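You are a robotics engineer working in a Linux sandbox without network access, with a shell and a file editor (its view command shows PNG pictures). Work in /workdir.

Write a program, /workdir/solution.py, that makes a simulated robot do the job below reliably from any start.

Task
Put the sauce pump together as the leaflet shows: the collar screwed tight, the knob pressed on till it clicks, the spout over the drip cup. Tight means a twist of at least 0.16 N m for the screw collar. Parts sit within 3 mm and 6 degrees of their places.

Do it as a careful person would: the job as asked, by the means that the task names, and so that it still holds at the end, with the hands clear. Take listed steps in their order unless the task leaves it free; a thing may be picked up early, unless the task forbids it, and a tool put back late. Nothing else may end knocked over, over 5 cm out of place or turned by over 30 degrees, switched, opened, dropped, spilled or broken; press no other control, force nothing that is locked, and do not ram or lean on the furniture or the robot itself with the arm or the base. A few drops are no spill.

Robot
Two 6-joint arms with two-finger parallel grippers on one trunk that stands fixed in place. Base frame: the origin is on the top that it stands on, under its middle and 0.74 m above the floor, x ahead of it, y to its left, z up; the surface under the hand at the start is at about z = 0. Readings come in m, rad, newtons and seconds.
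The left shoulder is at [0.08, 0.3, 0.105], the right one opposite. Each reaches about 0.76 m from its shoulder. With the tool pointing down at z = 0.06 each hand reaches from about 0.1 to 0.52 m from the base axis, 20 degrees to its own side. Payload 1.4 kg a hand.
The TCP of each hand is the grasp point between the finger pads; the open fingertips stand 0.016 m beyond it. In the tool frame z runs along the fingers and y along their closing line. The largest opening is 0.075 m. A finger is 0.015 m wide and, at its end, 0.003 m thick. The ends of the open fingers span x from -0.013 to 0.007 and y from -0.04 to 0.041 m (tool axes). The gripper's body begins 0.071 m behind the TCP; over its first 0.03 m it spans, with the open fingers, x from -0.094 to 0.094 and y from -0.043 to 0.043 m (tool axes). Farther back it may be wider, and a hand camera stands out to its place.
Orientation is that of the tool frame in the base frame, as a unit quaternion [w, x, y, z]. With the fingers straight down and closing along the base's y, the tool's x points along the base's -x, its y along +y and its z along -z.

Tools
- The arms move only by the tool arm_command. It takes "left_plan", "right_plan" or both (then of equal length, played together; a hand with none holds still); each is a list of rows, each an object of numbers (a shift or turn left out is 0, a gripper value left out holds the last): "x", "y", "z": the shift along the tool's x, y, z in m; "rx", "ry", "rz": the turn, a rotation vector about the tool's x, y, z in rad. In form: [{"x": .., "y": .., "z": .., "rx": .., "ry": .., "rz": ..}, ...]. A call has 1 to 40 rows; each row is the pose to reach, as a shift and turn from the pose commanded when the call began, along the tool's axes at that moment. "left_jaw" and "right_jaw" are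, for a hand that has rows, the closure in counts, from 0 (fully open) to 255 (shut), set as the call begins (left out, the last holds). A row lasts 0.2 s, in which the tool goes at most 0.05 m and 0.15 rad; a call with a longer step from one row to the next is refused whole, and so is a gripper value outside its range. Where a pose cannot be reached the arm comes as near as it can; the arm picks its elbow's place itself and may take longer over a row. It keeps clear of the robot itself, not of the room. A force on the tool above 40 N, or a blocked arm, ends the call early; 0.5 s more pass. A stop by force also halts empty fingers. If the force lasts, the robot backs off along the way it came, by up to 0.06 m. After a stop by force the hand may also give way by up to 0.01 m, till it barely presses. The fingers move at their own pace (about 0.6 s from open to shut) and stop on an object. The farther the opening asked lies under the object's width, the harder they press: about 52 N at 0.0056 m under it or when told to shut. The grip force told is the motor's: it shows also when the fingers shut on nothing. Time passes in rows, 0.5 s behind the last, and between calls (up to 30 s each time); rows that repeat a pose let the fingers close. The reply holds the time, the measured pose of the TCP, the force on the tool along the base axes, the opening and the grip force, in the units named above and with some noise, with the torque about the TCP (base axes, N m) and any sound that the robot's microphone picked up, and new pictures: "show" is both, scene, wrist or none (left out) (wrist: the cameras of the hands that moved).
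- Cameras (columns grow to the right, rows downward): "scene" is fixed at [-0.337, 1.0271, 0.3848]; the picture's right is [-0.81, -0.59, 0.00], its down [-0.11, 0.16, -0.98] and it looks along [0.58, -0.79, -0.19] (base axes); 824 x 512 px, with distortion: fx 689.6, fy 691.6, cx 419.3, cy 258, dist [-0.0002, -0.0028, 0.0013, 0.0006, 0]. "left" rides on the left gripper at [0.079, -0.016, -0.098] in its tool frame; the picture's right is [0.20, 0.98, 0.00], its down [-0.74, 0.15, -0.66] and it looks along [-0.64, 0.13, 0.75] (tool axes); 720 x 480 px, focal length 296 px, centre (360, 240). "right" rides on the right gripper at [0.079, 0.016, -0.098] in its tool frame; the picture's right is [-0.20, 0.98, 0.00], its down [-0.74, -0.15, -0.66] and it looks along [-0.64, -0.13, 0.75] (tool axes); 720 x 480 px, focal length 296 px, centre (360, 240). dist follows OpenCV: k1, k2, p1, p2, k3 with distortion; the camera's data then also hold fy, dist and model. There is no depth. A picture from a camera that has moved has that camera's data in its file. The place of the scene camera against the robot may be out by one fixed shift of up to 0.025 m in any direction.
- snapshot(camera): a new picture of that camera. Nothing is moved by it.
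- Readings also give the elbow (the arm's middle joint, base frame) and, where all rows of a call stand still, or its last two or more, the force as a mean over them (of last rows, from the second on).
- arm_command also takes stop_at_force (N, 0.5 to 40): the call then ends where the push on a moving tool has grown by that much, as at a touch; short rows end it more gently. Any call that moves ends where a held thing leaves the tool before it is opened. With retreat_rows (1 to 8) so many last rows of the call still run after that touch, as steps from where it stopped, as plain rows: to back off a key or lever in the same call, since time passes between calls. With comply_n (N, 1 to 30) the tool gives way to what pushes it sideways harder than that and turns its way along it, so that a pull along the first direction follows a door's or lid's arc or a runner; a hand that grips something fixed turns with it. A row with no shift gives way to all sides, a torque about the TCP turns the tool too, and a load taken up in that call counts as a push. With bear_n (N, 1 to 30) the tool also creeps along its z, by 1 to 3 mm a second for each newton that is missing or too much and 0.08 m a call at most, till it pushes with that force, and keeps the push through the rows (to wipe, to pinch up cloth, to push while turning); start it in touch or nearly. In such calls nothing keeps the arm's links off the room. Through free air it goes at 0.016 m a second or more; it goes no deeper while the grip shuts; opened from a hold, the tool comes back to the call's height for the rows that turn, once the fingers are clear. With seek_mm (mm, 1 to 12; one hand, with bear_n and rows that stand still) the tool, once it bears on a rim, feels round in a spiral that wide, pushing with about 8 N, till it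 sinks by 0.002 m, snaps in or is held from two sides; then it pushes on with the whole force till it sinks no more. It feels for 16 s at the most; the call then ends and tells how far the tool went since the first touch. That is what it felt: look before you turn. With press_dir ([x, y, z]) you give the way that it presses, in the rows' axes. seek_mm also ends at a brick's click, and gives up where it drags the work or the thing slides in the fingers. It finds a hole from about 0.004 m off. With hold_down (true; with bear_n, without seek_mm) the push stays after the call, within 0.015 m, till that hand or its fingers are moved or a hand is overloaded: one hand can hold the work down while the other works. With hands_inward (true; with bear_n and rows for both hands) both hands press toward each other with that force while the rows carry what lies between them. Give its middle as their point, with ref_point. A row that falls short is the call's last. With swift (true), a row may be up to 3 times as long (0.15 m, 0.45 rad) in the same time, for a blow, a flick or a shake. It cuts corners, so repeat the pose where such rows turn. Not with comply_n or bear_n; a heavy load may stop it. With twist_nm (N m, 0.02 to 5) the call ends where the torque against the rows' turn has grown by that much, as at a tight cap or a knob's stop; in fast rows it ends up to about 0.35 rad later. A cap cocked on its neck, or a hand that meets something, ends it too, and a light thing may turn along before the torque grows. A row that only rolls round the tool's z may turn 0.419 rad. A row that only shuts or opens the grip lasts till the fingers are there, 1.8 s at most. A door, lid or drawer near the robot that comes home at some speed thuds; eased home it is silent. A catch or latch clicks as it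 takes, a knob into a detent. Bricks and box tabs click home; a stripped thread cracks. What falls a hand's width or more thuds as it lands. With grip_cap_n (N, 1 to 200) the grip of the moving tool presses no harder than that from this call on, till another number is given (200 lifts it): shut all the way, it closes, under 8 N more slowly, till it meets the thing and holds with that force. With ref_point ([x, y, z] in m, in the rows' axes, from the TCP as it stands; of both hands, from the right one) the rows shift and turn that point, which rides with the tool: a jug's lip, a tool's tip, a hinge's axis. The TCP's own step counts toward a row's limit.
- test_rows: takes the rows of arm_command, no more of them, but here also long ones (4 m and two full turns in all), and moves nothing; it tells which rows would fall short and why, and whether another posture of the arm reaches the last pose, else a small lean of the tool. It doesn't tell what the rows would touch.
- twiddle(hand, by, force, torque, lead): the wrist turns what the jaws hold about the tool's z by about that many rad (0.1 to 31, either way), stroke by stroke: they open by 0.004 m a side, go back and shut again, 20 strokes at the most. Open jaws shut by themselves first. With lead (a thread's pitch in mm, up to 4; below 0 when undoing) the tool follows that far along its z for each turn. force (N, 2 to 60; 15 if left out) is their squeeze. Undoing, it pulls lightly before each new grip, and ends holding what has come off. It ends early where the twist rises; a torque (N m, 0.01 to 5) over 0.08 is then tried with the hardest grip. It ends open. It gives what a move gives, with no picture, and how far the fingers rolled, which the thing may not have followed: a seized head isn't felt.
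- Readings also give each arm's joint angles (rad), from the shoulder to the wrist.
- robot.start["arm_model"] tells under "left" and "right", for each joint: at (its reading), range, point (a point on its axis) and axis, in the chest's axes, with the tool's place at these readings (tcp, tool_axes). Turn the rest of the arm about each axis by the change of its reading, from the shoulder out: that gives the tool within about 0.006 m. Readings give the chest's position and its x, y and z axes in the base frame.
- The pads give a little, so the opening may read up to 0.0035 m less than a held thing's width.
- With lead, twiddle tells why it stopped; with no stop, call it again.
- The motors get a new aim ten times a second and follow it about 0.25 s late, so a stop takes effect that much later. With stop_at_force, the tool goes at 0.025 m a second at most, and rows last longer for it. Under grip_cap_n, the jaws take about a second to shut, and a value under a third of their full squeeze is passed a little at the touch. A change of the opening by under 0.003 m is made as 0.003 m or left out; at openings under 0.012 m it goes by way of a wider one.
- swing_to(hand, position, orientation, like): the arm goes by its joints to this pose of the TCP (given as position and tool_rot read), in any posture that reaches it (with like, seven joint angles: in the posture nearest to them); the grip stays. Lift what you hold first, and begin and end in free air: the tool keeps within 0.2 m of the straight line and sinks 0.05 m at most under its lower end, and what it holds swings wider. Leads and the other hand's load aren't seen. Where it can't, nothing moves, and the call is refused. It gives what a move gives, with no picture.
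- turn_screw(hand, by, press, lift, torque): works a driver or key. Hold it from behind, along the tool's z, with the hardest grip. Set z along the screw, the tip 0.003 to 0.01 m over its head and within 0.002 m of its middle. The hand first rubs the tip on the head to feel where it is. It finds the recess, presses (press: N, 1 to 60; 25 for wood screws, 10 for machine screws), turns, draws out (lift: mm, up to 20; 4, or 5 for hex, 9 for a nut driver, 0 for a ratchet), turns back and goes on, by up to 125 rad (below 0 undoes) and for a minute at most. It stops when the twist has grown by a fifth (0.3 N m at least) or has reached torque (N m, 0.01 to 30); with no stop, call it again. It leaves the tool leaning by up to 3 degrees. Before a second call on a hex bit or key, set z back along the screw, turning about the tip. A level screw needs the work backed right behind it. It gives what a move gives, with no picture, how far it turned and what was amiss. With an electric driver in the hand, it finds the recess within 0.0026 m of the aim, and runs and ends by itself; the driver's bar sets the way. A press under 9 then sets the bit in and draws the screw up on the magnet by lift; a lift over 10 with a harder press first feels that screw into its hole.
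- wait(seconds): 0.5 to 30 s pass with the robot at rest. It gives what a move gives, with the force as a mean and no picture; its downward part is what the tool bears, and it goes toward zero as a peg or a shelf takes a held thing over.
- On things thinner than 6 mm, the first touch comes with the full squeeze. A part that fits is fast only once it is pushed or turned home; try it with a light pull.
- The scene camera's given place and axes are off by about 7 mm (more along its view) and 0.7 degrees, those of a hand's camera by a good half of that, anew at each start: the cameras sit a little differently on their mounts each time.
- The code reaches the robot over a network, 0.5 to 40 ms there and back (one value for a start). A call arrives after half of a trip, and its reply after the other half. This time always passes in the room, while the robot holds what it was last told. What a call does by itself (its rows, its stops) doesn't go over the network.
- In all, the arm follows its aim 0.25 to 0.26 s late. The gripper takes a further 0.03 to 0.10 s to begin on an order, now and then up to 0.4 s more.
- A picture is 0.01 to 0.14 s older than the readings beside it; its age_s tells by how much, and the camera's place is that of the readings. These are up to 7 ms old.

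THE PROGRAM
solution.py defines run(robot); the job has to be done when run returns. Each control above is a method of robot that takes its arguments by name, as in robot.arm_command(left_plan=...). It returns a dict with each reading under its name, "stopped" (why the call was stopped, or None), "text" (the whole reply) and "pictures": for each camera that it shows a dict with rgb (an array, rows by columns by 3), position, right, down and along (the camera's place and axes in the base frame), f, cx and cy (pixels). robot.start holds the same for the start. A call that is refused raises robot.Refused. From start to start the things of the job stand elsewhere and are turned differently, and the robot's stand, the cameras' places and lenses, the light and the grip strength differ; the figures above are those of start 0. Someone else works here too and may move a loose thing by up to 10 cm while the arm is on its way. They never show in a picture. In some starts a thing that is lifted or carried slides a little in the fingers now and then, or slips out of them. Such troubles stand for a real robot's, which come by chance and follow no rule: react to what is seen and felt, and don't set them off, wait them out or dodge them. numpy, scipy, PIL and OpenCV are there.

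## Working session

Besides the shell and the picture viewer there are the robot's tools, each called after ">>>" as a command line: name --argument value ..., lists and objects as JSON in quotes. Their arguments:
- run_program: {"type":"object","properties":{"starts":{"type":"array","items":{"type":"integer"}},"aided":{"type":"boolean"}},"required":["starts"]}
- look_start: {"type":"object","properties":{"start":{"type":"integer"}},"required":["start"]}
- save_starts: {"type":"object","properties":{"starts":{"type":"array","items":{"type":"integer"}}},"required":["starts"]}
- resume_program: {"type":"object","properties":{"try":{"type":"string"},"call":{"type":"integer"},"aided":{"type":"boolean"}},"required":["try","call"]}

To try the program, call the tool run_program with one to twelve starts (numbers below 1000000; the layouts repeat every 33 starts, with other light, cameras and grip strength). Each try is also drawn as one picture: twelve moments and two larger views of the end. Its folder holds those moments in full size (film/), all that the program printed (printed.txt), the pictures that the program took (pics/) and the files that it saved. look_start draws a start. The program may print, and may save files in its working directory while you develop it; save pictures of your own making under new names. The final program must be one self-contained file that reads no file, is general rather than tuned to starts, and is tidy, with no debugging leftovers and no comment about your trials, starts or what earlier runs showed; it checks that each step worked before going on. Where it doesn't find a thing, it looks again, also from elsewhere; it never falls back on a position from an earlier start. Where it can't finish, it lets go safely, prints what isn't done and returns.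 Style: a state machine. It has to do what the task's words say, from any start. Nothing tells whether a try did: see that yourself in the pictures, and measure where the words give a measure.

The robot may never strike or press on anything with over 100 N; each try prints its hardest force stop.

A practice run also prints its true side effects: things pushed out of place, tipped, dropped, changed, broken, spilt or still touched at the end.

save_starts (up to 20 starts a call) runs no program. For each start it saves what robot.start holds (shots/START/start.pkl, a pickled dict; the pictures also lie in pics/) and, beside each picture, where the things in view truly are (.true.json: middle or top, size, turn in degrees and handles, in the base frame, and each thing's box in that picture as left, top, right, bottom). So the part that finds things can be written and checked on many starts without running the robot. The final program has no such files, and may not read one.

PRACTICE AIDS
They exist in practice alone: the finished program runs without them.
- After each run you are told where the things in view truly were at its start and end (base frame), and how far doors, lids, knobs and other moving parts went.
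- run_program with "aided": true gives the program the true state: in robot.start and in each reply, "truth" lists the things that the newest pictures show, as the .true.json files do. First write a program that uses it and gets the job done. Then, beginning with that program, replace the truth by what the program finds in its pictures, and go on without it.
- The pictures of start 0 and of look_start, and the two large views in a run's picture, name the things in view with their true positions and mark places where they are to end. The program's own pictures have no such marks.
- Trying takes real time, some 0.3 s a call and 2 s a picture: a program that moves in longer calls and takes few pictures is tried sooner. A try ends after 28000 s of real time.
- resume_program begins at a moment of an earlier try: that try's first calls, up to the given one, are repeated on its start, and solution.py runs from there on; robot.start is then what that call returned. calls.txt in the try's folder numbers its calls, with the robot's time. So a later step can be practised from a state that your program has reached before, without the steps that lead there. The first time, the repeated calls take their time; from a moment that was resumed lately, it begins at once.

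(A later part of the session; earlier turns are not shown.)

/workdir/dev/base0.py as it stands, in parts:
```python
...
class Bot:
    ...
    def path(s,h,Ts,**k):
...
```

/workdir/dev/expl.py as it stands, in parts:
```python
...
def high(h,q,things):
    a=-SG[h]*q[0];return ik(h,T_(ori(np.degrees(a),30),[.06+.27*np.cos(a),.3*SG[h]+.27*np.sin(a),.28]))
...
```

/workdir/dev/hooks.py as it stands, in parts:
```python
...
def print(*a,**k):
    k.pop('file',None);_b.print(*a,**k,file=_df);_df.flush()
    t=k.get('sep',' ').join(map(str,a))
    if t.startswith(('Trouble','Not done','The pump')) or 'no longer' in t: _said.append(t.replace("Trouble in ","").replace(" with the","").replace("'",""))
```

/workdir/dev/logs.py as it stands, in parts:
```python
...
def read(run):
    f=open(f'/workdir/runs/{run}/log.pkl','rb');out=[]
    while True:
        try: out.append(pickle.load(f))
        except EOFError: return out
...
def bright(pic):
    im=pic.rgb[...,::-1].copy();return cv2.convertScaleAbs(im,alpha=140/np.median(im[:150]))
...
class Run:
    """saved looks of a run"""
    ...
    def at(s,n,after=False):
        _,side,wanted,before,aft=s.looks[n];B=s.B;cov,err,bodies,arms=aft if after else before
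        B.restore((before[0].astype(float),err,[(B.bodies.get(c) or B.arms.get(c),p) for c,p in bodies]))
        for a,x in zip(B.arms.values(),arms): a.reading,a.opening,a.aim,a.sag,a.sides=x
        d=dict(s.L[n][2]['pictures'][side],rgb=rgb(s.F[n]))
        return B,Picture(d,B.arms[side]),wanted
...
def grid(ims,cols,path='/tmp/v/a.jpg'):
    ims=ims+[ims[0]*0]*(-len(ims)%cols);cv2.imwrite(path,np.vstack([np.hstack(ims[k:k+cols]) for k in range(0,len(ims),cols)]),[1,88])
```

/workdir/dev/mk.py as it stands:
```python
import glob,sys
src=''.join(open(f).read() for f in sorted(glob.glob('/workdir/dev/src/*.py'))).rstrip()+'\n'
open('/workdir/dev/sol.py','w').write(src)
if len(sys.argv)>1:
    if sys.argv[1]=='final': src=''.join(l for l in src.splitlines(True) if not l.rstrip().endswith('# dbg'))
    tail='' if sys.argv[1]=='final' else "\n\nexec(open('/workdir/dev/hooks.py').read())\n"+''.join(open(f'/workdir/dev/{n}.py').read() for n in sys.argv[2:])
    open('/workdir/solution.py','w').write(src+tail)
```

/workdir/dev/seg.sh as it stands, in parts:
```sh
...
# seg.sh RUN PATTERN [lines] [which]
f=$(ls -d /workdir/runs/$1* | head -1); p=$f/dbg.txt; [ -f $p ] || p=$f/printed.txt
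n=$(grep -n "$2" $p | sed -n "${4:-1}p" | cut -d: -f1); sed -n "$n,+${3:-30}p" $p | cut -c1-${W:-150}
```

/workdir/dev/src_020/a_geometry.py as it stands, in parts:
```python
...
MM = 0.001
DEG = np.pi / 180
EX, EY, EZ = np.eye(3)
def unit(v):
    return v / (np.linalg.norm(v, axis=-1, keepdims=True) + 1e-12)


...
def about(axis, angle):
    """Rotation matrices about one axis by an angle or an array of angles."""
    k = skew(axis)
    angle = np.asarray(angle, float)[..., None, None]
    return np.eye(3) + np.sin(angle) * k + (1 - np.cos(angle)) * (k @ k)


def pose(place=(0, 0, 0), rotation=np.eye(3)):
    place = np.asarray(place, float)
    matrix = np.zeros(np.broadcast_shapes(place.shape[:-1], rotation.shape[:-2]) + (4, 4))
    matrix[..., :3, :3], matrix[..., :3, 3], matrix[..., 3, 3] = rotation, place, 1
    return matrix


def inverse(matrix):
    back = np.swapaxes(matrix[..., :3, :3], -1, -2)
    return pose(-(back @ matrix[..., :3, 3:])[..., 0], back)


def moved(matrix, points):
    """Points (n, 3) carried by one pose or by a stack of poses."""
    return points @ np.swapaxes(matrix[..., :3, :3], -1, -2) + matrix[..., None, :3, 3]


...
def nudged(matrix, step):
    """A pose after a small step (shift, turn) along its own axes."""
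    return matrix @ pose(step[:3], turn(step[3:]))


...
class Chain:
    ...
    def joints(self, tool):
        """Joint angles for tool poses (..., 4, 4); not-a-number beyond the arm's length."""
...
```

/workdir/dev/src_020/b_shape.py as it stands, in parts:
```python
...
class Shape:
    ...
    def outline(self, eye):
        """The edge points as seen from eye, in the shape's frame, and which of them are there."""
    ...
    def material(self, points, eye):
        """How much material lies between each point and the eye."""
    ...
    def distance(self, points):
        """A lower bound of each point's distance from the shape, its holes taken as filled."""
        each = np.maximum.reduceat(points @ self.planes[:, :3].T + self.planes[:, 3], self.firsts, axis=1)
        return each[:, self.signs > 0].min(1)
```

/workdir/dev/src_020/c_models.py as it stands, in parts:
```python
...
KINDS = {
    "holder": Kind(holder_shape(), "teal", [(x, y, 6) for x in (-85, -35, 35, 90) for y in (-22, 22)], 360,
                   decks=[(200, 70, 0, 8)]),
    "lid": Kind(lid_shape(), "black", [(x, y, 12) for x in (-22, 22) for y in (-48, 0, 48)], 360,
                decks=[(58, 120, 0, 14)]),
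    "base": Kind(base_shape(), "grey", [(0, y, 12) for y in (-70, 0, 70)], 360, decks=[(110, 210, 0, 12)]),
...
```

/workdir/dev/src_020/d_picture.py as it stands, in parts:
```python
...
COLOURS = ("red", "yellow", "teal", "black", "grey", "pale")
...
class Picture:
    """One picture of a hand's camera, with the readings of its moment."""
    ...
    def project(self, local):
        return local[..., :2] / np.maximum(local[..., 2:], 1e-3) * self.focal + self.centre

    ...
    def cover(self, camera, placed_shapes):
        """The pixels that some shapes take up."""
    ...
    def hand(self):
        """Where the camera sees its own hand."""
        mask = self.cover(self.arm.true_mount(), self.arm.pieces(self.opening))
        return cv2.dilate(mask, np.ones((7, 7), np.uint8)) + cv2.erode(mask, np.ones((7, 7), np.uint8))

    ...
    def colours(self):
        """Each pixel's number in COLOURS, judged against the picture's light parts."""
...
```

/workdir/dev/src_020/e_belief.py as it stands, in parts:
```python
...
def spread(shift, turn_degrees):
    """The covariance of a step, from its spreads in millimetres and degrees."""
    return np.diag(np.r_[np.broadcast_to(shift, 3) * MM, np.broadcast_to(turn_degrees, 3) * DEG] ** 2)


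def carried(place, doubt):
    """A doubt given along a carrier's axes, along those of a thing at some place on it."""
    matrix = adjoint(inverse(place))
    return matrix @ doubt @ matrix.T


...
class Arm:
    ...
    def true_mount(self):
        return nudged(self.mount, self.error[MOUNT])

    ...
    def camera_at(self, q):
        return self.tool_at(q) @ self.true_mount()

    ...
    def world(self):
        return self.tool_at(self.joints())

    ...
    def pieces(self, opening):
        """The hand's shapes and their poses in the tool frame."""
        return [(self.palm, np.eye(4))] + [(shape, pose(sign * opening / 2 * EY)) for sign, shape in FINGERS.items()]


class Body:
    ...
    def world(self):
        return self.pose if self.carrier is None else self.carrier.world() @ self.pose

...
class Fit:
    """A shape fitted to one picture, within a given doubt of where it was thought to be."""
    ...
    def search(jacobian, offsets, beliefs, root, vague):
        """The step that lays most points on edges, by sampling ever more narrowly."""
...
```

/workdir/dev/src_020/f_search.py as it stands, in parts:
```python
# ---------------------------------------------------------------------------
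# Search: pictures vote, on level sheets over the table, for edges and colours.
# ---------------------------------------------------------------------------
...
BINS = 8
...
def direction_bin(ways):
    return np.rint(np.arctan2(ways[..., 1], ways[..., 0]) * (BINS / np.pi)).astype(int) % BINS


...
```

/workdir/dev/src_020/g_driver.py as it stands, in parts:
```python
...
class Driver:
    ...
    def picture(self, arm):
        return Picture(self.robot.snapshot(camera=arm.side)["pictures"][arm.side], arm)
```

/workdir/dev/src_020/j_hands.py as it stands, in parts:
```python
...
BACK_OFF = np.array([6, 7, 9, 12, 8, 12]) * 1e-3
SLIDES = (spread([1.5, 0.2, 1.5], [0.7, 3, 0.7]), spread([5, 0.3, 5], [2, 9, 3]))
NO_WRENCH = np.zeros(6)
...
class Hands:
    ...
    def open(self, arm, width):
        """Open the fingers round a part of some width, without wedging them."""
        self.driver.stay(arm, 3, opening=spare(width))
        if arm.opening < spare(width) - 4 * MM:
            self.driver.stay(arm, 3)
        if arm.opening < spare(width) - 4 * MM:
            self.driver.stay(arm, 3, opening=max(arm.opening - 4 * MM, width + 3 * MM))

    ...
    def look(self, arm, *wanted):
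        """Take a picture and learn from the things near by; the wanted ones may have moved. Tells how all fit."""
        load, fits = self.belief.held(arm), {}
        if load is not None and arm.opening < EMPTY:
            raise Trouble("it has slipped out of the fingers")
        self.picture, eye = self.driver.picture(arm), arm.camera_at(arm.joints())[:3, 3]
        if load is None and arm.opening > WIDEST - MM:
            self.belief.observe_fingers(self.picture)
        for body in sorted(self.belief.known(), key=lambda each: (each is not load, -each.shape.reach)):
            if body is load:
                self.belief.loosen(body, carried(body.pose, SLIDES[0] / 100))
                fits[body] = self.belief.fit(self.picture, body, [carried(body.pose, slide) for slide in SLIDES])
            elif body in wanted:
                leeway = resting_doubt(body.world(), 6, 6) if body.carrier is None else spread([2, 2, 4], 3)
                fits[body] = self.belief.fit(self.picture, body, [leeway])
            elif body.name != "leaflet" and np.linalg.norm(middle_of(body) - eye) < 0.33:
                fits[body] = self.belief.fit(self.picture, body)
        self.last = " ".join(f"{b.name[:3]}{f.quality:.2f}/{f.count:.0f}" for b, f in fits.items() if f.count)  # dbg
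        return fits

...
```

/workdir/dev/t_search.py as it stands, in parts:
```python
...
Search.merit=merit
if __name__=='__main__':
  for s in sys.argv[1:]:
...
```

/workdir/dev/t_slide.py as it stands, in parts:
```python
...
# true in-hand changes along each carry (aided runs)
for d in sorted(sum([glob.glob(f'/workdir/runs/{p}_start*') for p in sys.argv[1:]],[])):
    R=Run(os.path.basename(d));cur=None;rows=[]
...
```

View /tmp/v/a.jpg

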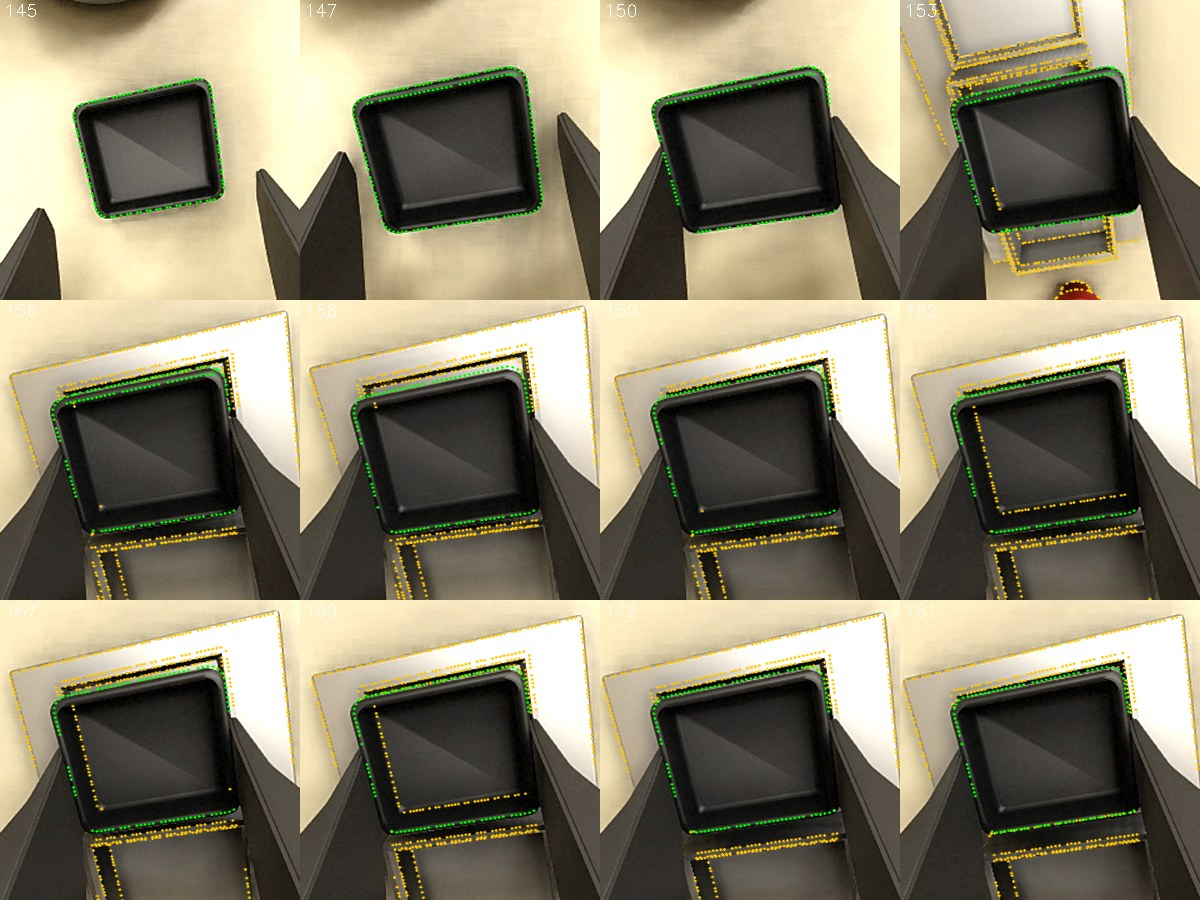

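```bash
cd /workdir/dev; cat >> src/f_search.py <<'E'
PAD = pose(8 * MM * EZ)
SLIDES = np.array([PAD @ pose((x * MM, 0, z * MM), about(EY, angle * DEG)) @ inverse(PAD)
                   for x in range(-20, 21, 2) for z in range(-14, 29, 2) for angle in range(-33, 34, 3)])
IN_FINGERS = spread([1.5, 0.3, 1.5], [1, 2.5, 1.5])


def slid_poses(picture, body):
    """Poses to which a held part may have slid between the pads, by the edges near its outline."""
    shape, view = body.shape, inverse(picture.arm.true_mount())
    eye = inverse(view @ body.pose)[:3, 3]
    points, there = shape.outline(eye)
    keep = np.flatnonzero(there & (shape.material(points, eye) < shape.slacks))
    keep = keep[::len(keep) // 100 + 1]
    marks, (spots, ways) = np.zeros((BINS, *picture.hand.shape), np.uint8), picture.edge_pixels
    for aside in (-0.13, 0.13):
        marks[direction_bin(ways @ about(EZ, aside)[:2, :2]), spots[:, 1], spots[:, 0]] = 100
    marks = np.array([cv2.GaussianBlur(cv2.dilate(sheet, np.ones((4, 4), np.uint8)), (0, 0), 1.5) for sheet in marks])
    votes = np.pad((marks - cv2.blur(marks.mean(0), (15, 15)) - 15) * (picture.hand == 0), ((0, 0), (1, 1), (1, 1)))
    places = SLIDES @ body.pose
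    pads = moved(inverse(places), np.array([(0, 0, z) for z in (-0.01, 0, 0.008, 0.014)]))
    places = places[shape.distance(pads.reshape(-1, 3)).reshape(len(places), -1).min(1) < 4 * MM]
    pixels, onward = (picture.project(moved(np.float32(view @ places), np.float32(each[keep])))
                      for each in (points, points + MM * shape.tangents))
    columns, rows = np.moveaxis(np.clip(pixels + 1.5, 0, picture.size + 1).astype(int), -1, 0)
    scores, found = votes[direction_bin(onward - pixels), rows, columns].sum(1), []
    for _ in range(5):
        found.append(places[scores.argmax()])
        scores[np.abs(pixels - pixels[scores.argmax()]).mean((1, 2)) < 3] = -np.inf
    return found


def rival_pose(picture, body):
    """Another pose of a held part that fits a picture better than its own, and by how much."""
    screens, mount = picture.arm.pieces(picture.opening), picture.arm.true_mount()

    def tried(place, doubt):
        fit = Fit(picture, mount, body.shape, place, screens, carried(place, doubt))
        return fit.quality * fit.count / (fit.count + 20), nudged(place, fit.step)

    own, _ = tried(body.pose, IN_FINGERS / 25)
    merit, place = max((tried(each, IN_FINGERS) for each in [body.pose] + slid_poses(picture, body)), key=lambda each: each[0])
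    return place, own, merit


E
python - <<'E'
import re
p='/workdir/dev/src/j_hands.py';s=open(p).read()
s=s.replace("SLIDES = (spread","OLD_SLIDES = (spread").replace("SLIDES[0] / 100","OLD_SLIDES[0] / 100").replace("for slide in SLIDES","for slide in OLD_SLIDES")
open(p,'w').write(s)
E
python mk.py; cat > t_rival.py <<'E'
from logs import *
import copy
def carries(pat):
    for d in sorted(sum([glob.glob(f'/workdir/runs/{p}_start*') for p in pat],[])):
        R=Run(os.path.basename(d));cur=[];names=list(KINDS)
        for n in sorted(R.looks)+[None]:
            held=[names[k] for k,(c,p) in enumerate(R.looks[n][3][2]) if c==R.looks[n][1] and p is not None] if n else []
            if held: cur.append(n);name=held[0]
            elif cur:
                if len(cur)>=4: yield R,name,cur
                cur=[]
def gap(body,a,b):
    c=np.concatenate(body.shape.hulls)
    if not body.kind.period: c=np.array([[0,0,body.shape.low[2]],[0,0,body.shape.high[2]]]) if body.name!='ball' else body.shape.middle[None]
    return np.linalg.norm(moved(a,c)-moved(b,c),axis=1).max()/MM
if __name__=='__main__':
  rng=np.random.default_rng(0)
  for R,name,ns in carries(sys.argv[1:]):
    B,pic,_=R.at(ns[0],True);body=B.bodies[name];ref=body.pose.copy();out=[];pics=[]
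    t=time.process_time()
    for n in ns[:3]:
        B,pic,_=R.at(n,True);body.pose=ref;pics.append(pic)
        place,own,merit=rival_pose(pic,body);out.append(f'{own:.2f}>{merit:.2f}@{gap(body,place,ref):4.1f}'+('!' if merit>1.2*own+.04 and gap(body,place,ref)>1.2 else ' '))
    t=(time.process_time()-t)/3
    med=Picture(dict(R.L[ns[2]][2]['pictures'][pic.arm.side],rgb=np.median([p.rgb for p in pics],axis=0).astype(np.uint8)),pic.arm)
    place,own,merit=rival_pose(med,body);out.append(f'| {own:.2f}>{merit:.2f}@{gap(body,place,ref):4.1f} |')
    for k in range(3):
        s=PAD@pose([rng.uniform(-8,8)*MM,0,rng.uniform(-14,4)*MM],about(EY,rng.uniform(-15,15)*DEG))@inverse(PAD)
        body.pose=s@ref;place,own,merit=rival_pose(med,body);out.append(f'{own:.2f}>{merit:.2f}@{gap(body,place,ref):4.1f}')
    print(os.path.basename(R.dir)[2:].replace('start',''),f'{name:7s}',ns[0],*out)
  print(t)
E
OMP_NUM_THREADS=1 python t_rival.py 020
```

```text
0_10 cup     92 0.53>0.53@ 0.1  0.52>0.52@ 1.5  0.34>0.43@ 7.3  | 0.46>0.49@ 1.6 | 0.13>0.49@ 1.6 0.18>0.48@ 1.7 0.46>0.50@ 1.7
0_10 jar     125 0.60>0.60@ 0.4  0.57>0.57@ 0.7  0.53>0.54@ 0.7  | 0.56>0.56@ 0.8 | 0.04>0.56@ 0.7 0.04>0.57@ 0.7 0.25>0.57@ 0.8
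0_10 lid     178 0.52>0.53@ 0.3  0.52>0.52@ 0.6  0.46>0.46@ 0.7  | 0.54>0.54@ 0.5 | 0.11>0.54@ 0.5 0.12>0.54@ 0.5 0.04>0.54@ 0.5
0_10 lid     204 0.64>0.64@ 0.1  0.58>0.60@ 3.9  0.57>0.59@ 4.0  | 0.55>0.57@ 4.0 | 0.20>0.56@ 4.0 0.14>0.56@ 4.0 0.19>0.57@ 3.9
0_10 lid     236 0.56>0.56@ 0.3  0.56>0.56@ 0.5  0.56>0.56@ 0.3  | 0.59>0.59@ 0.3 | 0.17>0.58@ 0.4 0.15>0.57@ 0.4 0.21>0.58@ 0.4
0_10 barrel  265 0.42>0.43@ 1.3  0.45>0.47@ 2.3  0.43>0.47@ 1.4  | 0.46>0.49@ 1.9 | 0.16>0.47@ 1.6 0.14>0.49@ 2.0 0.18>0.47@ 1.5
0_10 ball    306 0.34>0.40@ 1.9  0.31>0.36@ 1.7  0.29>0.38@13.1  | 0.32>0.35@ 1.3 | -0.01>0.32@ 0.7 0.10>0.31@ 3.6 0.02>0.32@14.1
0_10 spring  337 0.29>0.29@ 0.5  0.31>0.32@ 0.9  0.35>0.35@ 0.9  | 0.32>0.32@ 0.8 | 0.13>0.32@ 1.3 0.17>0.29@ 5.8 0.23>0.32@ 2.0
0_10 plunger 376 0.21>0.55@16.2! 0.28>0.53@16.0! -0.04>0.52@32.0! | 0.20>0.49@16.2 | 0.15>0.47@16.9 0.15>0.49@15.6 0.04>0.47@15.7
0_14 cup     92 0.49>0.50@ 1.0  0.51>0.53@ 1.2  0.36>0.42@ 3.4  | 0.48>0.49@ 1.2 | 0.21>0.54@ 1.2 0.18>0.50@ 1.1 -0.03>0.49@ 1.2
0_14 jar     121 0.53>0.53@63.1  0.50>0.56@62.9  0.48>0.55@63.1  | 0.51>0.56@63.0 | 0.01>0.51@ 0.3 0.03>0.35@66.2 0.03>0.54@61.3
0_14 lid     150 0.53>0.53@ 0.5  0.44>0.44@ 0.6  0.41>0.40@ 0.6  | 0.46>0.45@ 0.6 | 0.15>0.45@ 0.6 0.15>0.44@ 0.6 0.01>0.46@ 0.6
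0_14 barrel  182 0.44>0.46@ 0.2  0.43>0.45@ 1.5  0.41>0.43@ 0.9  | 0.46>0.46@ 1.7 | 0.10>0.46@ 1.6 0.08>0.47@ 1.7 0.19>0.47@ 1.7
0_14 ball    232 0.35>0.35@ 0.2  0.36>0.36@ 0.1  0.15>0.19@ 4.5  | 0.32>0.32@ 0.0 | 0.00>0.36@ 1.4 0.01>0.34@ 1.7 -0.03>0.33@ 1.0
0_14 spring  262 0.24>0.30@ 3.8  0.21>0.24@ 2.0  0.21>0.21@ 2.0  | 0.19>0.22@ 4.1 | 0.13>0.25@ 4.3 0.15>0.25@ 4.5 0.14>0.25@ 4.1
0_14 plunger 294 0.62>0.63@ 1.2  0.49>0.53@ 2.4  0.58>0.59@ 1.7  | 0.57>0.58@ 1.1 | 0.55>0.59@ 1.0 0.02>0.57@ 1.9 0.19>0.57@ 1.5
0_14 collar  328 0.47>0.47@ 0.1  0.35>0.35@ 0.1  0.37>0.37@ 0.9  | 0.35>0.35@ 1.0 | 0.11>0.36@ 1.0 0.11>0.36@ 1.3 0.02>0.34@ 2.7
0_14 ring    548 0.39>0.40@ 0.9  0.28>0.33@ 0.2  0.27>0.30@ 0.5  | 0.28>0.32@ 0.3 | 0.06>0.31@ 0.2 0.03>0.31@ 1.1 0.02>0.30@ 0.5
0_14 knob    584 0.47>0.47@ 0.3  0.44>0.44@ 0.3  0.41>0.42@ 0.4  | 0.45>0.46@ 0.3 | 0.10>0.43@ 0.4 0.08>0.43@ 0.2 0.09>0.45@ 0.3
0_19 cup     150 0.38>0.45@ 2.9  0.39>0.41@ 1.2  0.33>0.42@22.8  | 0.30>0.42@ 2.4 | 0.03>0.33@17.3 0.10>0.42@ 2.4 0.20>0.42@ 3.8
0_19 cup     250 0.34>0.52@ 3.7! 0.27>0.45@ 3.5! 0.16>0.35@ 3.6! | 0.28>0.45@ 3.3 | 0.15>0.44@ 3.4 0.31>0.41@ 1.5 0.15>0.44@ 3.1
0_19 cup     390 0.54>0.57@ 1.6  0.43>0.47@ 2.1  0.36>0.53@ 2.1! | 0.45>0.48@ 1.9 | 0.09>0.43@11.7 0.05>0.44@ 1.4 -0.03>0.41@ 7.9
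0_19 cup     550 0.46>0.55@ 1.8  0.44>0.47@ 1.5  0.32>0.47@ 1.8! | 0.44>0.45@ 1.1 | 0.05>0.46@ 0.8 0.09>0.43@ 0.6 0.07>0.38@ 6.7
0_25 cup     124 0.33>0.37@ 7.7  0.43>0.44@ 1.0  0.27>0.39@24.0! | 0.33>0.37@18.5 | 0.13>0.32@ 1.9 0.13>0.36@18.7 0.02>0.37@18.4
0_25 jar     157 0.36>0.37@ 0.1  0.36>0.42@ 0.8  0.36>0.41@ 0.8  | 0.37>0.40@ 0.2 | 0.02>0.40@ 0.2 0.04>0.40@ 0.1 0.03>0.40@ 0.1
0_25 lid     189 0.39>0.39@ 0.2  0.28>0.29@ 0.9  0.30>0.30@ 0.4  | 0.34>0.34@ 0.1 | 0.04>0.34@ 0.1 0.12>0.34@ 0.2 0.06>0.34@ 0.1
0_25 barrel  232 0.33>0.34@ 1.7  0.32>0.32@ 0.4  0.29>0.30@ 1.4  | 0.31>0.31@ 1.4 | 0.11>0.32@ 4.4 0.10>0.32@ 4.4 0.17>0.32@ 1.4
0_25 barrel  360 0.35>0.36@ 0.8  0.30>0.31@ 3.4  0.31>0.32@ 1.4  | 0.30>0.31@ 1.4 | 0.28>0.31@ 4.3 0.09>0.32@ 3.9 0.10>0.32@ 4.1
0_25 ball    400 0.30>0.31@ 0.7  0.31>0.33@ 0.6  0.28>0.34@ 0.5  | 0.32>0.33@ 0.9 | 0.07>0.36@ 0.7 0.24>0.36@ 0.2 0.04>0.36@ 1.9
0_25 spring  438 0.22>0.27@14.9  0.17>0.21@24.5  0.24>0.25@ 1.3  | 0.16>0.20@ 9.0 | 0.04>0.23@23.6 0.10>0.19@ 5.2 0.11>0.25@21.2
0_25 plunger 479 0.52>0.52@ 2.4  0.56>0.56@ 0.4  0.59>0.59@ 0.1  | 0.55>0.55@ 0.2 | 0.32>0.56@ 0.9 0.14>0.57@ 0.8 0.00>0.55@ 0.9
0_25 collar  514 0.36>0.36@ 0.4  0.27>0.28@ 0.5  0.29>0.30@ 0.6  | 0.30>0.30@ 0.4 | 0.02>0.31@ 4.6 0.08>0.30@ 4.4 -0.02>0.30@13.6
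0_3 cup     92 0.49>0.49@ 0.2  0.57>0.57@ 0.2  0.37>0.43@16.6  | 0.54>0.54@ 0.2 | 0.07>0.55@ 0.2 0.17>0.54@ 0.2 0.12>0.51@ 2.2
0_3 jar     151 0.54>0.54@ 0.8  0.50>0.50@ 0.8  0.48>0.48@ 0.8  | 0.51>0.51@ 0.8 | 0.02>0.52@ 0.8 -0.00>0.52@ 0.8 0.00>0.52@ 0.8
0_3 lid     183 0.58>0.58@ 0.1  0.52>0.52@ 0.3  0.56>0.56@ 0.2  | 0.56>0.57@ 0.3 | 0.00>0.57@ 0.3 0.09>0.57@ 0.3 0.20>0.57@ 0.3
0_3 barrel  225 0.44>0.44@ 0.2  0.40>0.44@ 2.4  0.38>0.40@ 1.2  | 0.43>0.45@ 2.2 | 0.00>0.44@ 1.2 0.13>0.43@ 1.0 0.14>0.44@ 1.2
0_3 ball    259 0.25>0.36@10.7! 0.27>0.33@ 1.6  0.11>0.17@ 3.0  | 0.28>0.32@ 1.6 | 0.07>0.35@ 5.5 0.03>0.34@ 2.6 0.01>0.36@ 4.3
0_3 spring  289 0.23>0.23@ 0.6  0.20>0.26@22.7  0.20>0.28@10.7! | 0.21>0.26@18.4 | 0.06>0.21@15.4 0.12>0.27@18.1 0.00>0.22@ 2.6
0_3 plunger 320 0.55>0.56@ 0.3  0.45>0.45@ 0.2  0.48>0.48@ 0.3  | 0.46>0.47@ 0.7 | 0.19>0.43@ 6.8 0.21>0.44@ 3.4 0.15>0.43@ 6.4
0_3 collar  349 0.47>0.47@ 0.2  0.42>0.42@ 0.3  0.42>0.42@ 0.3  | 0.43>0.43@ 0.3 | 0.12>0.46@ 0.2 -0.01>0.45@ 0.2 -0.00>0.45@ 0.2
0_3 ring    577 0.30>0.31@ 1.0  0.29>0.30@ 0.4  0.33>0.34@ 0.6  | 0.30>0.31@ 0.9 | 0.02>0.32@ 0.5 0.03>0.37@15.8 -0.03>0.32@ 0.3
0_3 knob    611 0.40>0.41@ 0.5  0.37>0.41@ 0.7  0.36>0.40@ 1.2  | 0.34>0.40@ 1.2 | 0.01>0.35@ 9.8 0.09>0.39@ 0.8 0.08>0.35@ 9.9
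0_8 cup     92 0.50>0.51@ 4.5  -0.00>0.43@ 4.5! -0.01>0.34@ 5.2! | 0.09>0.42@ 4.9 | 0.00>0.42@23.1 0.02>0.41@ 4.9 0.06>0.42@ 4.9
0_8 jar     141 0.38>0.39@ 0.7  0.48>0.48@ 1.1  0.46>0.44@ 1.2  | 0.44>0.44@ 1.1 | 0.15>0.44@ 1.2 0.15>0.44@ 1.2 0.07>0.44@ 1.2
0_8 lid     172 0.53>0.53@ 0.1  0.56>0.56@ 0.2  0.56>0.56@ 0.1  | 0.56>0.56@ 0.1 | 0.13>0.56@ 0.1 0.06>0.57@ 0.1 0.03>0.56@ 0.2
0_8 lid     203 0.56>0.57@ 0.1  0.44>0.46@ 0.2  0.41>0.42@ 0.2  | 0.43>0.45@ 0.2 | 0.04>0.44@ 0.2 0.04>0.45@ 0.3 0.15>0.44@ 0.3
0_8 barrel  228 0.35>0.36@ 1.3  0.32>0.35@ 3.1  0.37>0.38@ 0.8  | 0.36>0.40@ 2.9 | 0.12>0.40@ 3.2 0.19>0.40@ 3.0 0.08>0.40@ 3.7
0_8 ball    265 0.35>0.38@ 0.7  0.33>0.36@ 1.1  0.30>0.32@ 0.9  | 0.33>0.35@ 1.1 | 0.06>0.38@ 2.0 0.31>0.37@ 2.2 -0.12>0.37@ 1.5
0_8 spring  331 0.26>0.26@ 0.1  0.14>0.17@ 2.2  0.09>0.20@24.6! | 0.10>0.17@ 6.5 | 0.07>0.12@21.2 0.08>0.17@20.5 0.08>0.19@11.0
0.22786766000000114
```

```bash
cd /workdir/dev; python - <<'E'
p='/workdir/dev/src/f_search.py';s=open(p).read()
i=s.index("def rival_pose")
s=s[:i]+'''def colour_step(picture, body, place):
    """How sharply the colour of a held part ends at the outline that it has in some pose."""
    if body.kind.colour not in ("red", "yellow", "black"):
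        return 0.0
    mask = picture.cover(picture.arm.true_mount(), [(body.shape, place)])
    grown, shrunk = (change(mask, np.ones((7, 7), np.uint8)) for change in (cv2.dilate, cv2.erode))
    shown, free = picture.colours == COLOURS.index(body.kind.colour), picture.hand == 0
    inside, outside = (shown[band & free].sum() / ((band & free).sum() + 30) for band in (mask > shrunk, grown > mask))
    return inside - outside


def rival_pose(picture, body):
    """The pose of a held part that fits a picture best, and whether it is clearly better than the believed one."""
    screens, mount = picture.arm.pieces(picture.opening), picture.arm.true_mount()
    starts = [(body.pose, IN_FINGERS / 25)] + [(place, IN_FINGERS) for place in [body.pose] + slid_poses(picture, body)]
    fits = [Fit(picture, mount, body.shape, place, screens, carried(place, doubt)) for place, doubt in starts]
    places = [nudged(place, fit.step) for (place, _), fit in zip(starts, fits)]
    ends = np.array([body.shape.low, body.shape.high]) * ([1, 1, 1] if body.kind.period else EZ)
    gaps = np.linalg.norm(moved(np.array(places), ends) - moved(body.pose, ends), axis=2).max(1)
    merits = np.array([fit.quality * fit.count / (max(fit.count, (fit.count + fits[0].count) / 2) + 20)
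                       + 0.3 * colour_step(picture, body, place) for fit, place in zip(fits, places)]) - 1.5 * gaps
    return places[merits.argmax()], merits[0], merits.max()


'''
open(p,'w').write(s)
E
python mk.py; OMP_NUM_THREADS=1 python t_rival.py 020 | grep -v "lid \|barrel\|plunger"
```

```text
0_10 cup     92 0.71>0.71@ 0.0  0.77>0.77@ 0.3  0.47>0.58@ 7.3  | 0.68>0.70@ 1.6 | 0.15>0.69@ 1.6 0.28>0.68@ 1.7 0.67>0.71@ 1.7
0_10 jar     125 0.60>0.60@ 0.4  0.57>0.57@ 0.7  0.53>0.54@ 0.7  | 0.56>0.56@ 0.7 | 0.03>0.53@ 0.7 0.04>0.54@ 0.7 0.25>0.54@ 0.7
0_10 ball    306 0.55>0.60@ 1.9  0.49>0.54@ 1.7  0.45>0.55@13.1  | 0.49>0.54@ 1.3 | -0.02>0.47@ 0.7 0.18>0.46@14.2 0.01>0.47@14.1
0_10 spring  337 0.29>0.29@ 0.5  0.31>0.32@ 0.9  0.35>0.35@ 0.9  | 0.32>0.32@ 0.8 | 0.13>0.30@ 1.3 0.17>0.29@ 5.8 0.23>0.30@ 2.0
0_14 cup     92 0.63>0.63@ 0.6  0.73>0.74@ 1.2  0.42>0.56@ 3.4! | 0.63>0.64@ 1.2 | 0.31>0.64@ 1.2 0.30>0.63@ 1.2 0.07>0.60@ 1.2
0_14 jar     121 0.53>0.53@ 0.1  0.50>0.50@ 0.2  0.48>0.48@ 0.1  | 0.51>0.51@ 0.1 | 0.01>0.47@ 0.3 0.02>0.28@66.2 0.03>0.50@ 0.3
0_14 ball    232 0.57>0.57@ 0.2  0.57>0.57@ 0.1  0.29>0.37@ 4.9  | 0.54>0.54@ 0.0 | 0.00>0.57@ 1.4 0.01>0.55@ 1.7 -0.03>0.51@ 1.0
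0_14 spring  262 0.24>0.28@ 3.8  0.21>0.24@ 2.0  0.21>0.21@ 0.5  | 0.19>0.20@ 4.1 | 0.13>0.22@ 4.3 0.15>0.24@ 4.5 0.14>0.22@ 4.1
0_14 collar  328 0.65>0.65@ 0.1  0.55>0.55@ 0.1  0.59>0.59@ 0.1  | 0.58>0.58@ 1.0 | 0.21>0.57@ 1.0 0.27>0.55@ 1.3 0.02>0.55@ 2.7
0_14 ring    548 0.57>0.58@ 0.9  0.44>0.50@ 0.2  0.41>0.45@ 0.5  | 0.44>0.47@ 0.3 | 0.09>0.44@ 0.2 0.16>0.42@ 1.1 0.01>0.44@ 0.5
0_14 knob    584 0.64>0.64@ 0.3  0.59>0.60@ 0.3  0.57>0.57@ 0.4  | 0.61>0.61@ 0.3 | 0.21>0.57@ 0.4 0.09>0.55@ 0.2 0.14>0.59@ 0.3
0_19 cup     150 0.62>0.62@ 0.5  0.55>0.56@ 1.2  0.37>0.41@ 1.6  | 0.48>0.54@ 2.4 | 0.03>0.48@ 1.6 0.13>0.51@ 2.4 0.24>0.55@ 3.8
0_19 cup     250 0.56>0.65@ 3.7  0.46>0.55@ 3.5  0.22>0.37@22.6! | 0.49>0.59@ 3.3 | 0.15>0.61@ 3.4 0.45>0.60@ 1.5 0.30>0.59@ 3.1
0_19 cup     390 0.76>0.79@ 1.6  0.67>0.69@ 2.1  0.47>0.63@ 2.1! | 0.70>0.70@ 1.9 | 0.10>0.64@11.7 0.06>0.58@ 1.4 -0.03>0.58@ 7.9
0_19 cup     550 0.64>0.71@ 1.8  0.59>0.62@ 1.5  0.40>0.59@ 1.8! | 0.60>0.60@ 0.5 | 0.06>0.56@ 0.8 0.10>0.57@ 0.6 0.20>0.50@ 6.7
0_25 cup     124 0.43>0.43@ 0.3  0.63>0.64@ 0.7  0.32>0.35@ 2.8  | 0.44>0.44@ 1.0 | 0.12>0.41@ 1.9 0.12>0.42@ 1.2 0.02>0.41@ 2.0
0_25 jar     157 0.36>0.36@ 0.1  0.36>0.40@ 0.8  0.36>0.40@ 0.8  | 0.37>0.39@ 0.2 | 0.02>0.37@ 0.2 0.03>0.37@ 0.1 0.03>0.36@ 0.1
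0_25 ball    400 0.53>0.54@ 0.7  0.53>0.55@ 0.6  0.47>0.52@ 0.5  | 0.54>0.56@ 0.9 | 0.10>0.55@ 0.7 0.47>0.58@ 0.2 0.06>0.55@ 1.9
0_25 spring  438 0.22>0.24@14.9  0.17>0.19@ 1.1  0.24>0.25@ 1.3  | 0.16>0.19@ 9.0 | 0.04>0.20@ 3.9 0.10>0.17@ 5.2 0.11>0.21@21.2
0_25 collar  514 0.49>0.49@ 0.4  0.45>0.46@ 0.5  0.47>0.48@ 0.6  | 0.49>0.49@ 0.4 | 0.04>0.45@ 2.6 0.19>0.44@ 4.4 0.00>0.47@ 0.3
0_3 cup     92 0.73>0.73@ 0.1  0.80>0.80@ 0.1  0.51>0.54@ 1.2  | 0.78>0.78@ 0.1 | 0.10>0.76@ 0.2 0.17>0.76@ 0.2 0.17>0.73@ 2.2
0_3 jar     151 0.54>0.54@ 0.8  0.50>0.50@ 0.8  0.48>0.48@ 0.8  | 0.51>0.51@ 0.8 | 0.02>0.48@ 0.8 -0.01>0.48@ 0.8 0.00>0.49@ 0.8
0_3 ball    259 0.47>0.51@ 1.6  0.52>0.57@ 1.6  0.26>0.33@ 3.0  | 0.52>0.56@ 1.6 | 0.10>0.56@ 5.5 0.05>0.56@ 2.6 0.17>0.57@ 4.3
0_3 spring  289 0.23>0.23@ 0.2  0.20>0.24@ 3.8  0.20>0.26@10.7  | 0.21>0.23@18.4 | 0.06>0.18@16.2 0.12>0.23@18.1 0.00>0.20@ 2.6
0_3 collar  349 0.60>0.60@ 0.1  0.63>0.63@ 0.1  0.62>0.63@ 0.3  | 0.65>0.65@ 0.1 | 0.12>0.66@ 0.2 -0.01>0.64@ 0.2 -0.00>0.63@ 0.2
0_3 ring    577 0.49>0.49@ 0.2  0.43>0.43@ 0.0  0.47>0.47@ 0.6  | 0.45>0.45@ 0.1 | 0.10>0.43@ 0.5 0.03>0.44@ 1.3 -0.03>0.44@ 0.3
0_3 knob    611 0.54>0.54@ 0.1  0.50>0.53@ 0.7  0.48>0.51@ 1.2  | 0.47>0.52@ 1.2 | 0.04>0.45@ 9.8 0.12>0.49@ 0.8 0.16>0.44@ 9.9
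0_8 cup     92 0.66>0.66@ 0.2  0.03>0.66@ 4.5! 0.02>0.47@ 5.2! | 0.12>0.60@ 4.9 | 0.02>0.59@ 7.9 0.04>0.58@ 4.9 0.20>0.59@ 4.9
0_8 jar     141 0.38>0.39@ 0.7  0.48>0.48@ 1.1  0.46>0.46@ 1.1  | 0.44>0.44@ 1.1 | 0.15>0.43@ 1.2 0.14>0.42@ 1.2 0.07>0.42@ 1.2
0_8 ball    265 0.59>0.62@ 0.7  0.53>0.56@ 1.1  0.43>0.45@ 0.9  | 0.53>0.54@ 1.1 | 0.06>0.58@ 2.0 0.53>0.57@ 2.2 -0.10>0.58@ 1.5
0_8 spring  331 0.26>0.26@ 0.1  0.14>0.16@ 2.2  0.09>0.18@ 2.1! | 0.10>0.15@ 6.5 | 0.07>0.11@ 9.6 0.08>0.15@ 2.8 0.08>0.17@11.0
0.1942860266666647
```

```bash
cd /workdir/dev; grep -n -B3 "peek" ../runs/020_start*/printed.txt | grep "check\|peek" | cut -c1-140; cat > x.py <<'E'
from logs import *
import re
ims=[]
for s in (3,10,14,25,8):
    R=Run(f'020_start{s}');L=open(R.dir+'/printed.txt').read().split('\n')
    for k,l in enumerate(L):
        if 'peek' in l and 'None' not in l:
            n=int(re.search(r'#(\d+)',[x for x in L[k:] if '#' in x][0]).group(1))
            B,pic,w=R.at(n,True);cam=pic.arm.camera_at(pic.arm.joints())
            c=pic.project(moved(inverse(cam)@B.bodies['barrel'].world(),np.array([[0,0,.06]])))[0].astype(int)
            im=cv2.resize(bright(pic)[max(c[1]-50,0):,max(c[0]-50,0):][:100,:100],(300,300),interpolation=cv2.INTER_CUBIC);cv2.putText(im,f'{s} {n}',(4,16),0,.55,(0,255,0),1);ims.append(im)
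grid(ims,4)
E
OMP_NUM_THREADS=1 python x.py
```

```text
../runs/020_start10/printed.txt-187-456 #318 check
../runs/020_start10/printed.txt:189:   peek bas0.69/229 jar0.82/44 lid0.75/212 bar0.50/177 cup0.53/46 spr0.25/47 bal0.05/52
../runs/020_start10/printed.txt-218-518 #357 check
../runs/020_start10/printed.txt:220:   peek bas0.60/245 lid0.79/236 bar0.49/216 cup0.52/45 spr0.22/122 bal0.07/51
../runs/020_start14/printed.txt-135-331 #248 check
../runs/020_start14/printed.txt:137:   peek bas0.70/147 lid0.78/148 bar0.50/204 plu0.48/91 bal-0.00/52
../runs/020_start14/printed.txt-162-380 #280 check
../runs/020_start14/printed.txt:164:   peek bas0.66/147 lid0.76/151 bar0.53/206 plu0.48/90 spr0.13/106 bal-0.06/50
../runs/020_start25/printed.txt-254-642 #419 check
../runs/020_start25/printed.txt:256:   peek bas0.57/122 lid0.85/127 bar0.46/210 spr0.42/46 bal0.09/52
../runs/020_start25/printed.txt-286-706 #460 check
../runs/020_start25/printed.txt:288:   peek bas0.64/163 jar0.85/67 lid0.75/232 bar0.48/220 spr0.14/107 bal-0.02/51
../runs/020_start3/printed.txt-150-380 #271 check
../runs/020_start3/printed.txt:152:   peek bas0.76/107 lid0.77/131 bar0.49/206 bal0.04/53
../runs/020_start3/printed.txt-177-436 #306 check
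../runs/020_start3/printed.txt:179:   peek lid0.59/176 bar0.53/205 spr0.12/127 bal0.10/52
../runs/020_start8/printed.txt-155-398 #283 check
../runs/020_start8/printed.txt:157:   peek bas0.60/210 lid0.67/236 bar0.49/204 cup0.37/31 bal0.07/55
```

View /tmp/v/a.jpg

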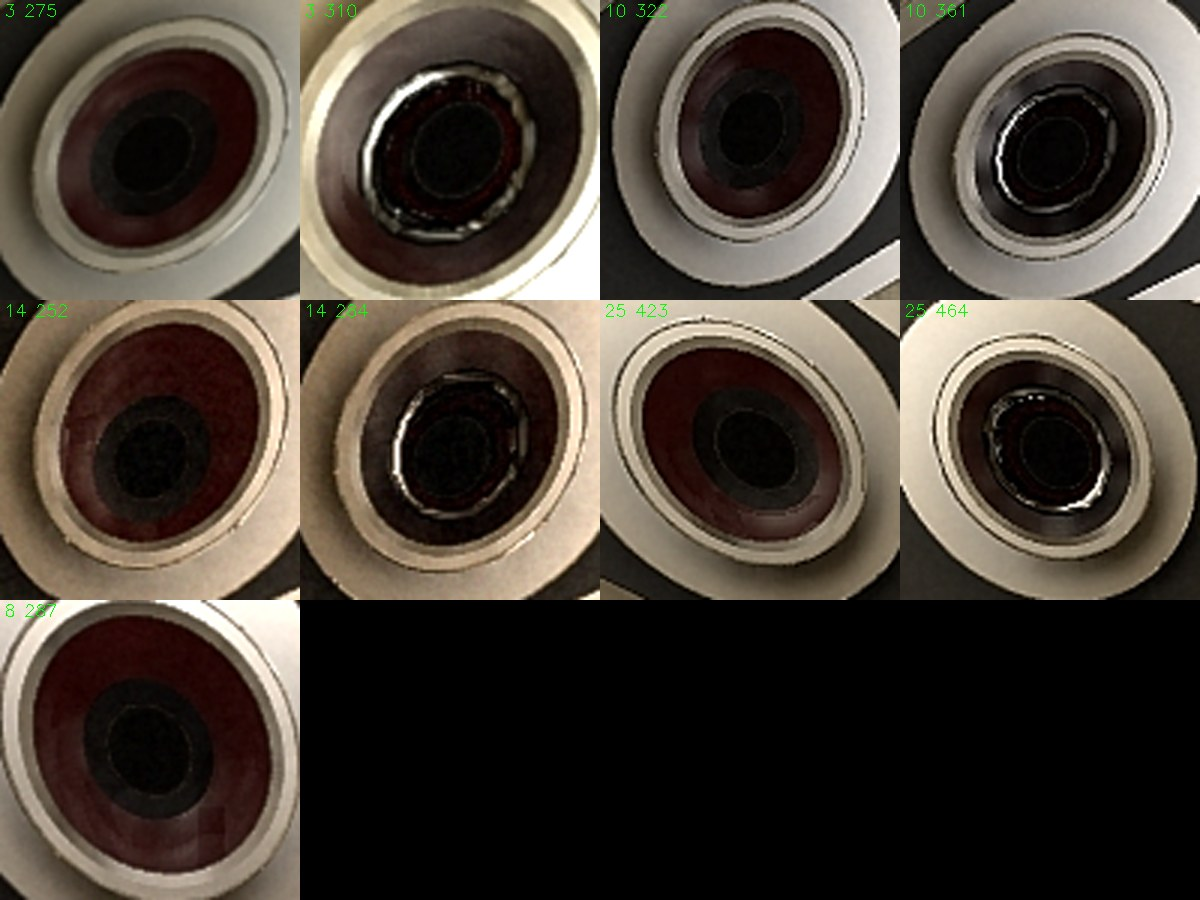

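```bash
cd /workdir/dev; cat > x.py <<'E'
from logs import *
import re
ims=[]
def mouth(B,pic):
    cam=pic.arm.camera_at(pic.arm.joints());ring=np.array([[.011*np.cos(a),.011*np.sin(a),.104] for a in np.arange(16)*np.pi/8])
    px=pic.project(moved(inverse(cam)@B.bodies['barrel'].world(),ring));m=np.zeros((480,720),np.uint8);cv2.fillConvexPoly(m,np.rint(px).astype(np.int32),1)
    m=(m>0)&(pic.hand==0);eye=(inverse(B.bodies['barrel'].world())@cam)[:3,3]-[0,0,.104]
    return px.mean(0).astype(int),m,np.degrees(np.arccos(unit(eye)[2]))
for s in (3,10,14,25,8):
    R=Run(f'020_start{s}');L=open(R.dir+'/printed.txt').read().split('\n')
    num=lambda k,d: int(re.search(r'#(\d+)',[x for x in L[k::d] if '#' in x][0]).group(1))
    kb=[k for k,l in enumerate(L) if 'The barrel is in' in l][0];kl=[k for k,l in enumerate(L) if 'The ball is in' in l][0];ks=[k for k,l in enumerate(L) if 'The spring is in' in l]
    ins=[n for n in sorted(R.looks) if n<num(kl,-1)]
    for n in [num(kb,1),ins[-6],min(n for n in R.looks if n>num(kl,-1)),num(kl,1)]+([min(n for n in R.looks if n>num(ks[0],-1)),num(ks[0],1)] if ks else [num(kl,1)]*2):
        B,pic,w=R.at(n,True);c,m,ang=mouth(B,pic)
        im=cv2.resize(np.pad(bright(pic),((999,999),(999,999),(0,0)))[c[1]+949:,c[0]+949:][:100,:100],(200,200),interpolation=cv2.INTER_CUBIC)
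        cv2.putText(im,f'{s} {n} {ang:.0f}d {(pic.colours[m]==0).mean():.2f}',(4,16),0,.5,(0,255,0),1);ims.append(im)
grid(ims,6)
E
OMP_NUM_THREADS=1 python x.py
```

```text
/workdir/dev/x.py:17: RuntimeWarning: Mean of empty slice.
  cv2.putText(im,f'{s} {n} {ang:.0f}d {(pic.colours[m]==0).mean():.2f}',(4,16),0,.5,(0,255,0),1);ims.append(im)
numpy/_core/_methods.py:144: RuntimeWarning: invalid value encountered in scalar divide
  ret = ret.dtype.type(ret / rcount)
Traceback (most recent call last):
  File "/workdir/dev/x.py", line 16, in <module>
    im=cv2.resize(np.pad(bright(pic),((999,999),(999,999),(0,0)))[c[1]+949:,c[0]+949:][:100,:100],(200,200),interpolation=cv2.INTER_CUBIC)
cv2.error: OpenCV(4.12.0) /io/opencv/modules/imgproc/src/resize.cpp:4208: error: (-215:Assertion failed) !ssize.empty() in function 'resize'
```

```bash
cd /workdir/dev; sed -i 's/return px.mean(0).astype(int),m/return np.clip(px.mean(0),0,[719,479]).astype(int),m/' x.py; OMP_NUM_THREADS=1 python x.py 2>&1 | grep -v Warn | tail -3
```

```text
  cv2.putText(im,f'{s} {n} {ang:.0f}d {(pic.colours[m]==0).mean():.2f}',(4,16),0,.5,(0,255,0),1);ims.append(im)
  ret = ret.dtype.type(ret / rcount)
```

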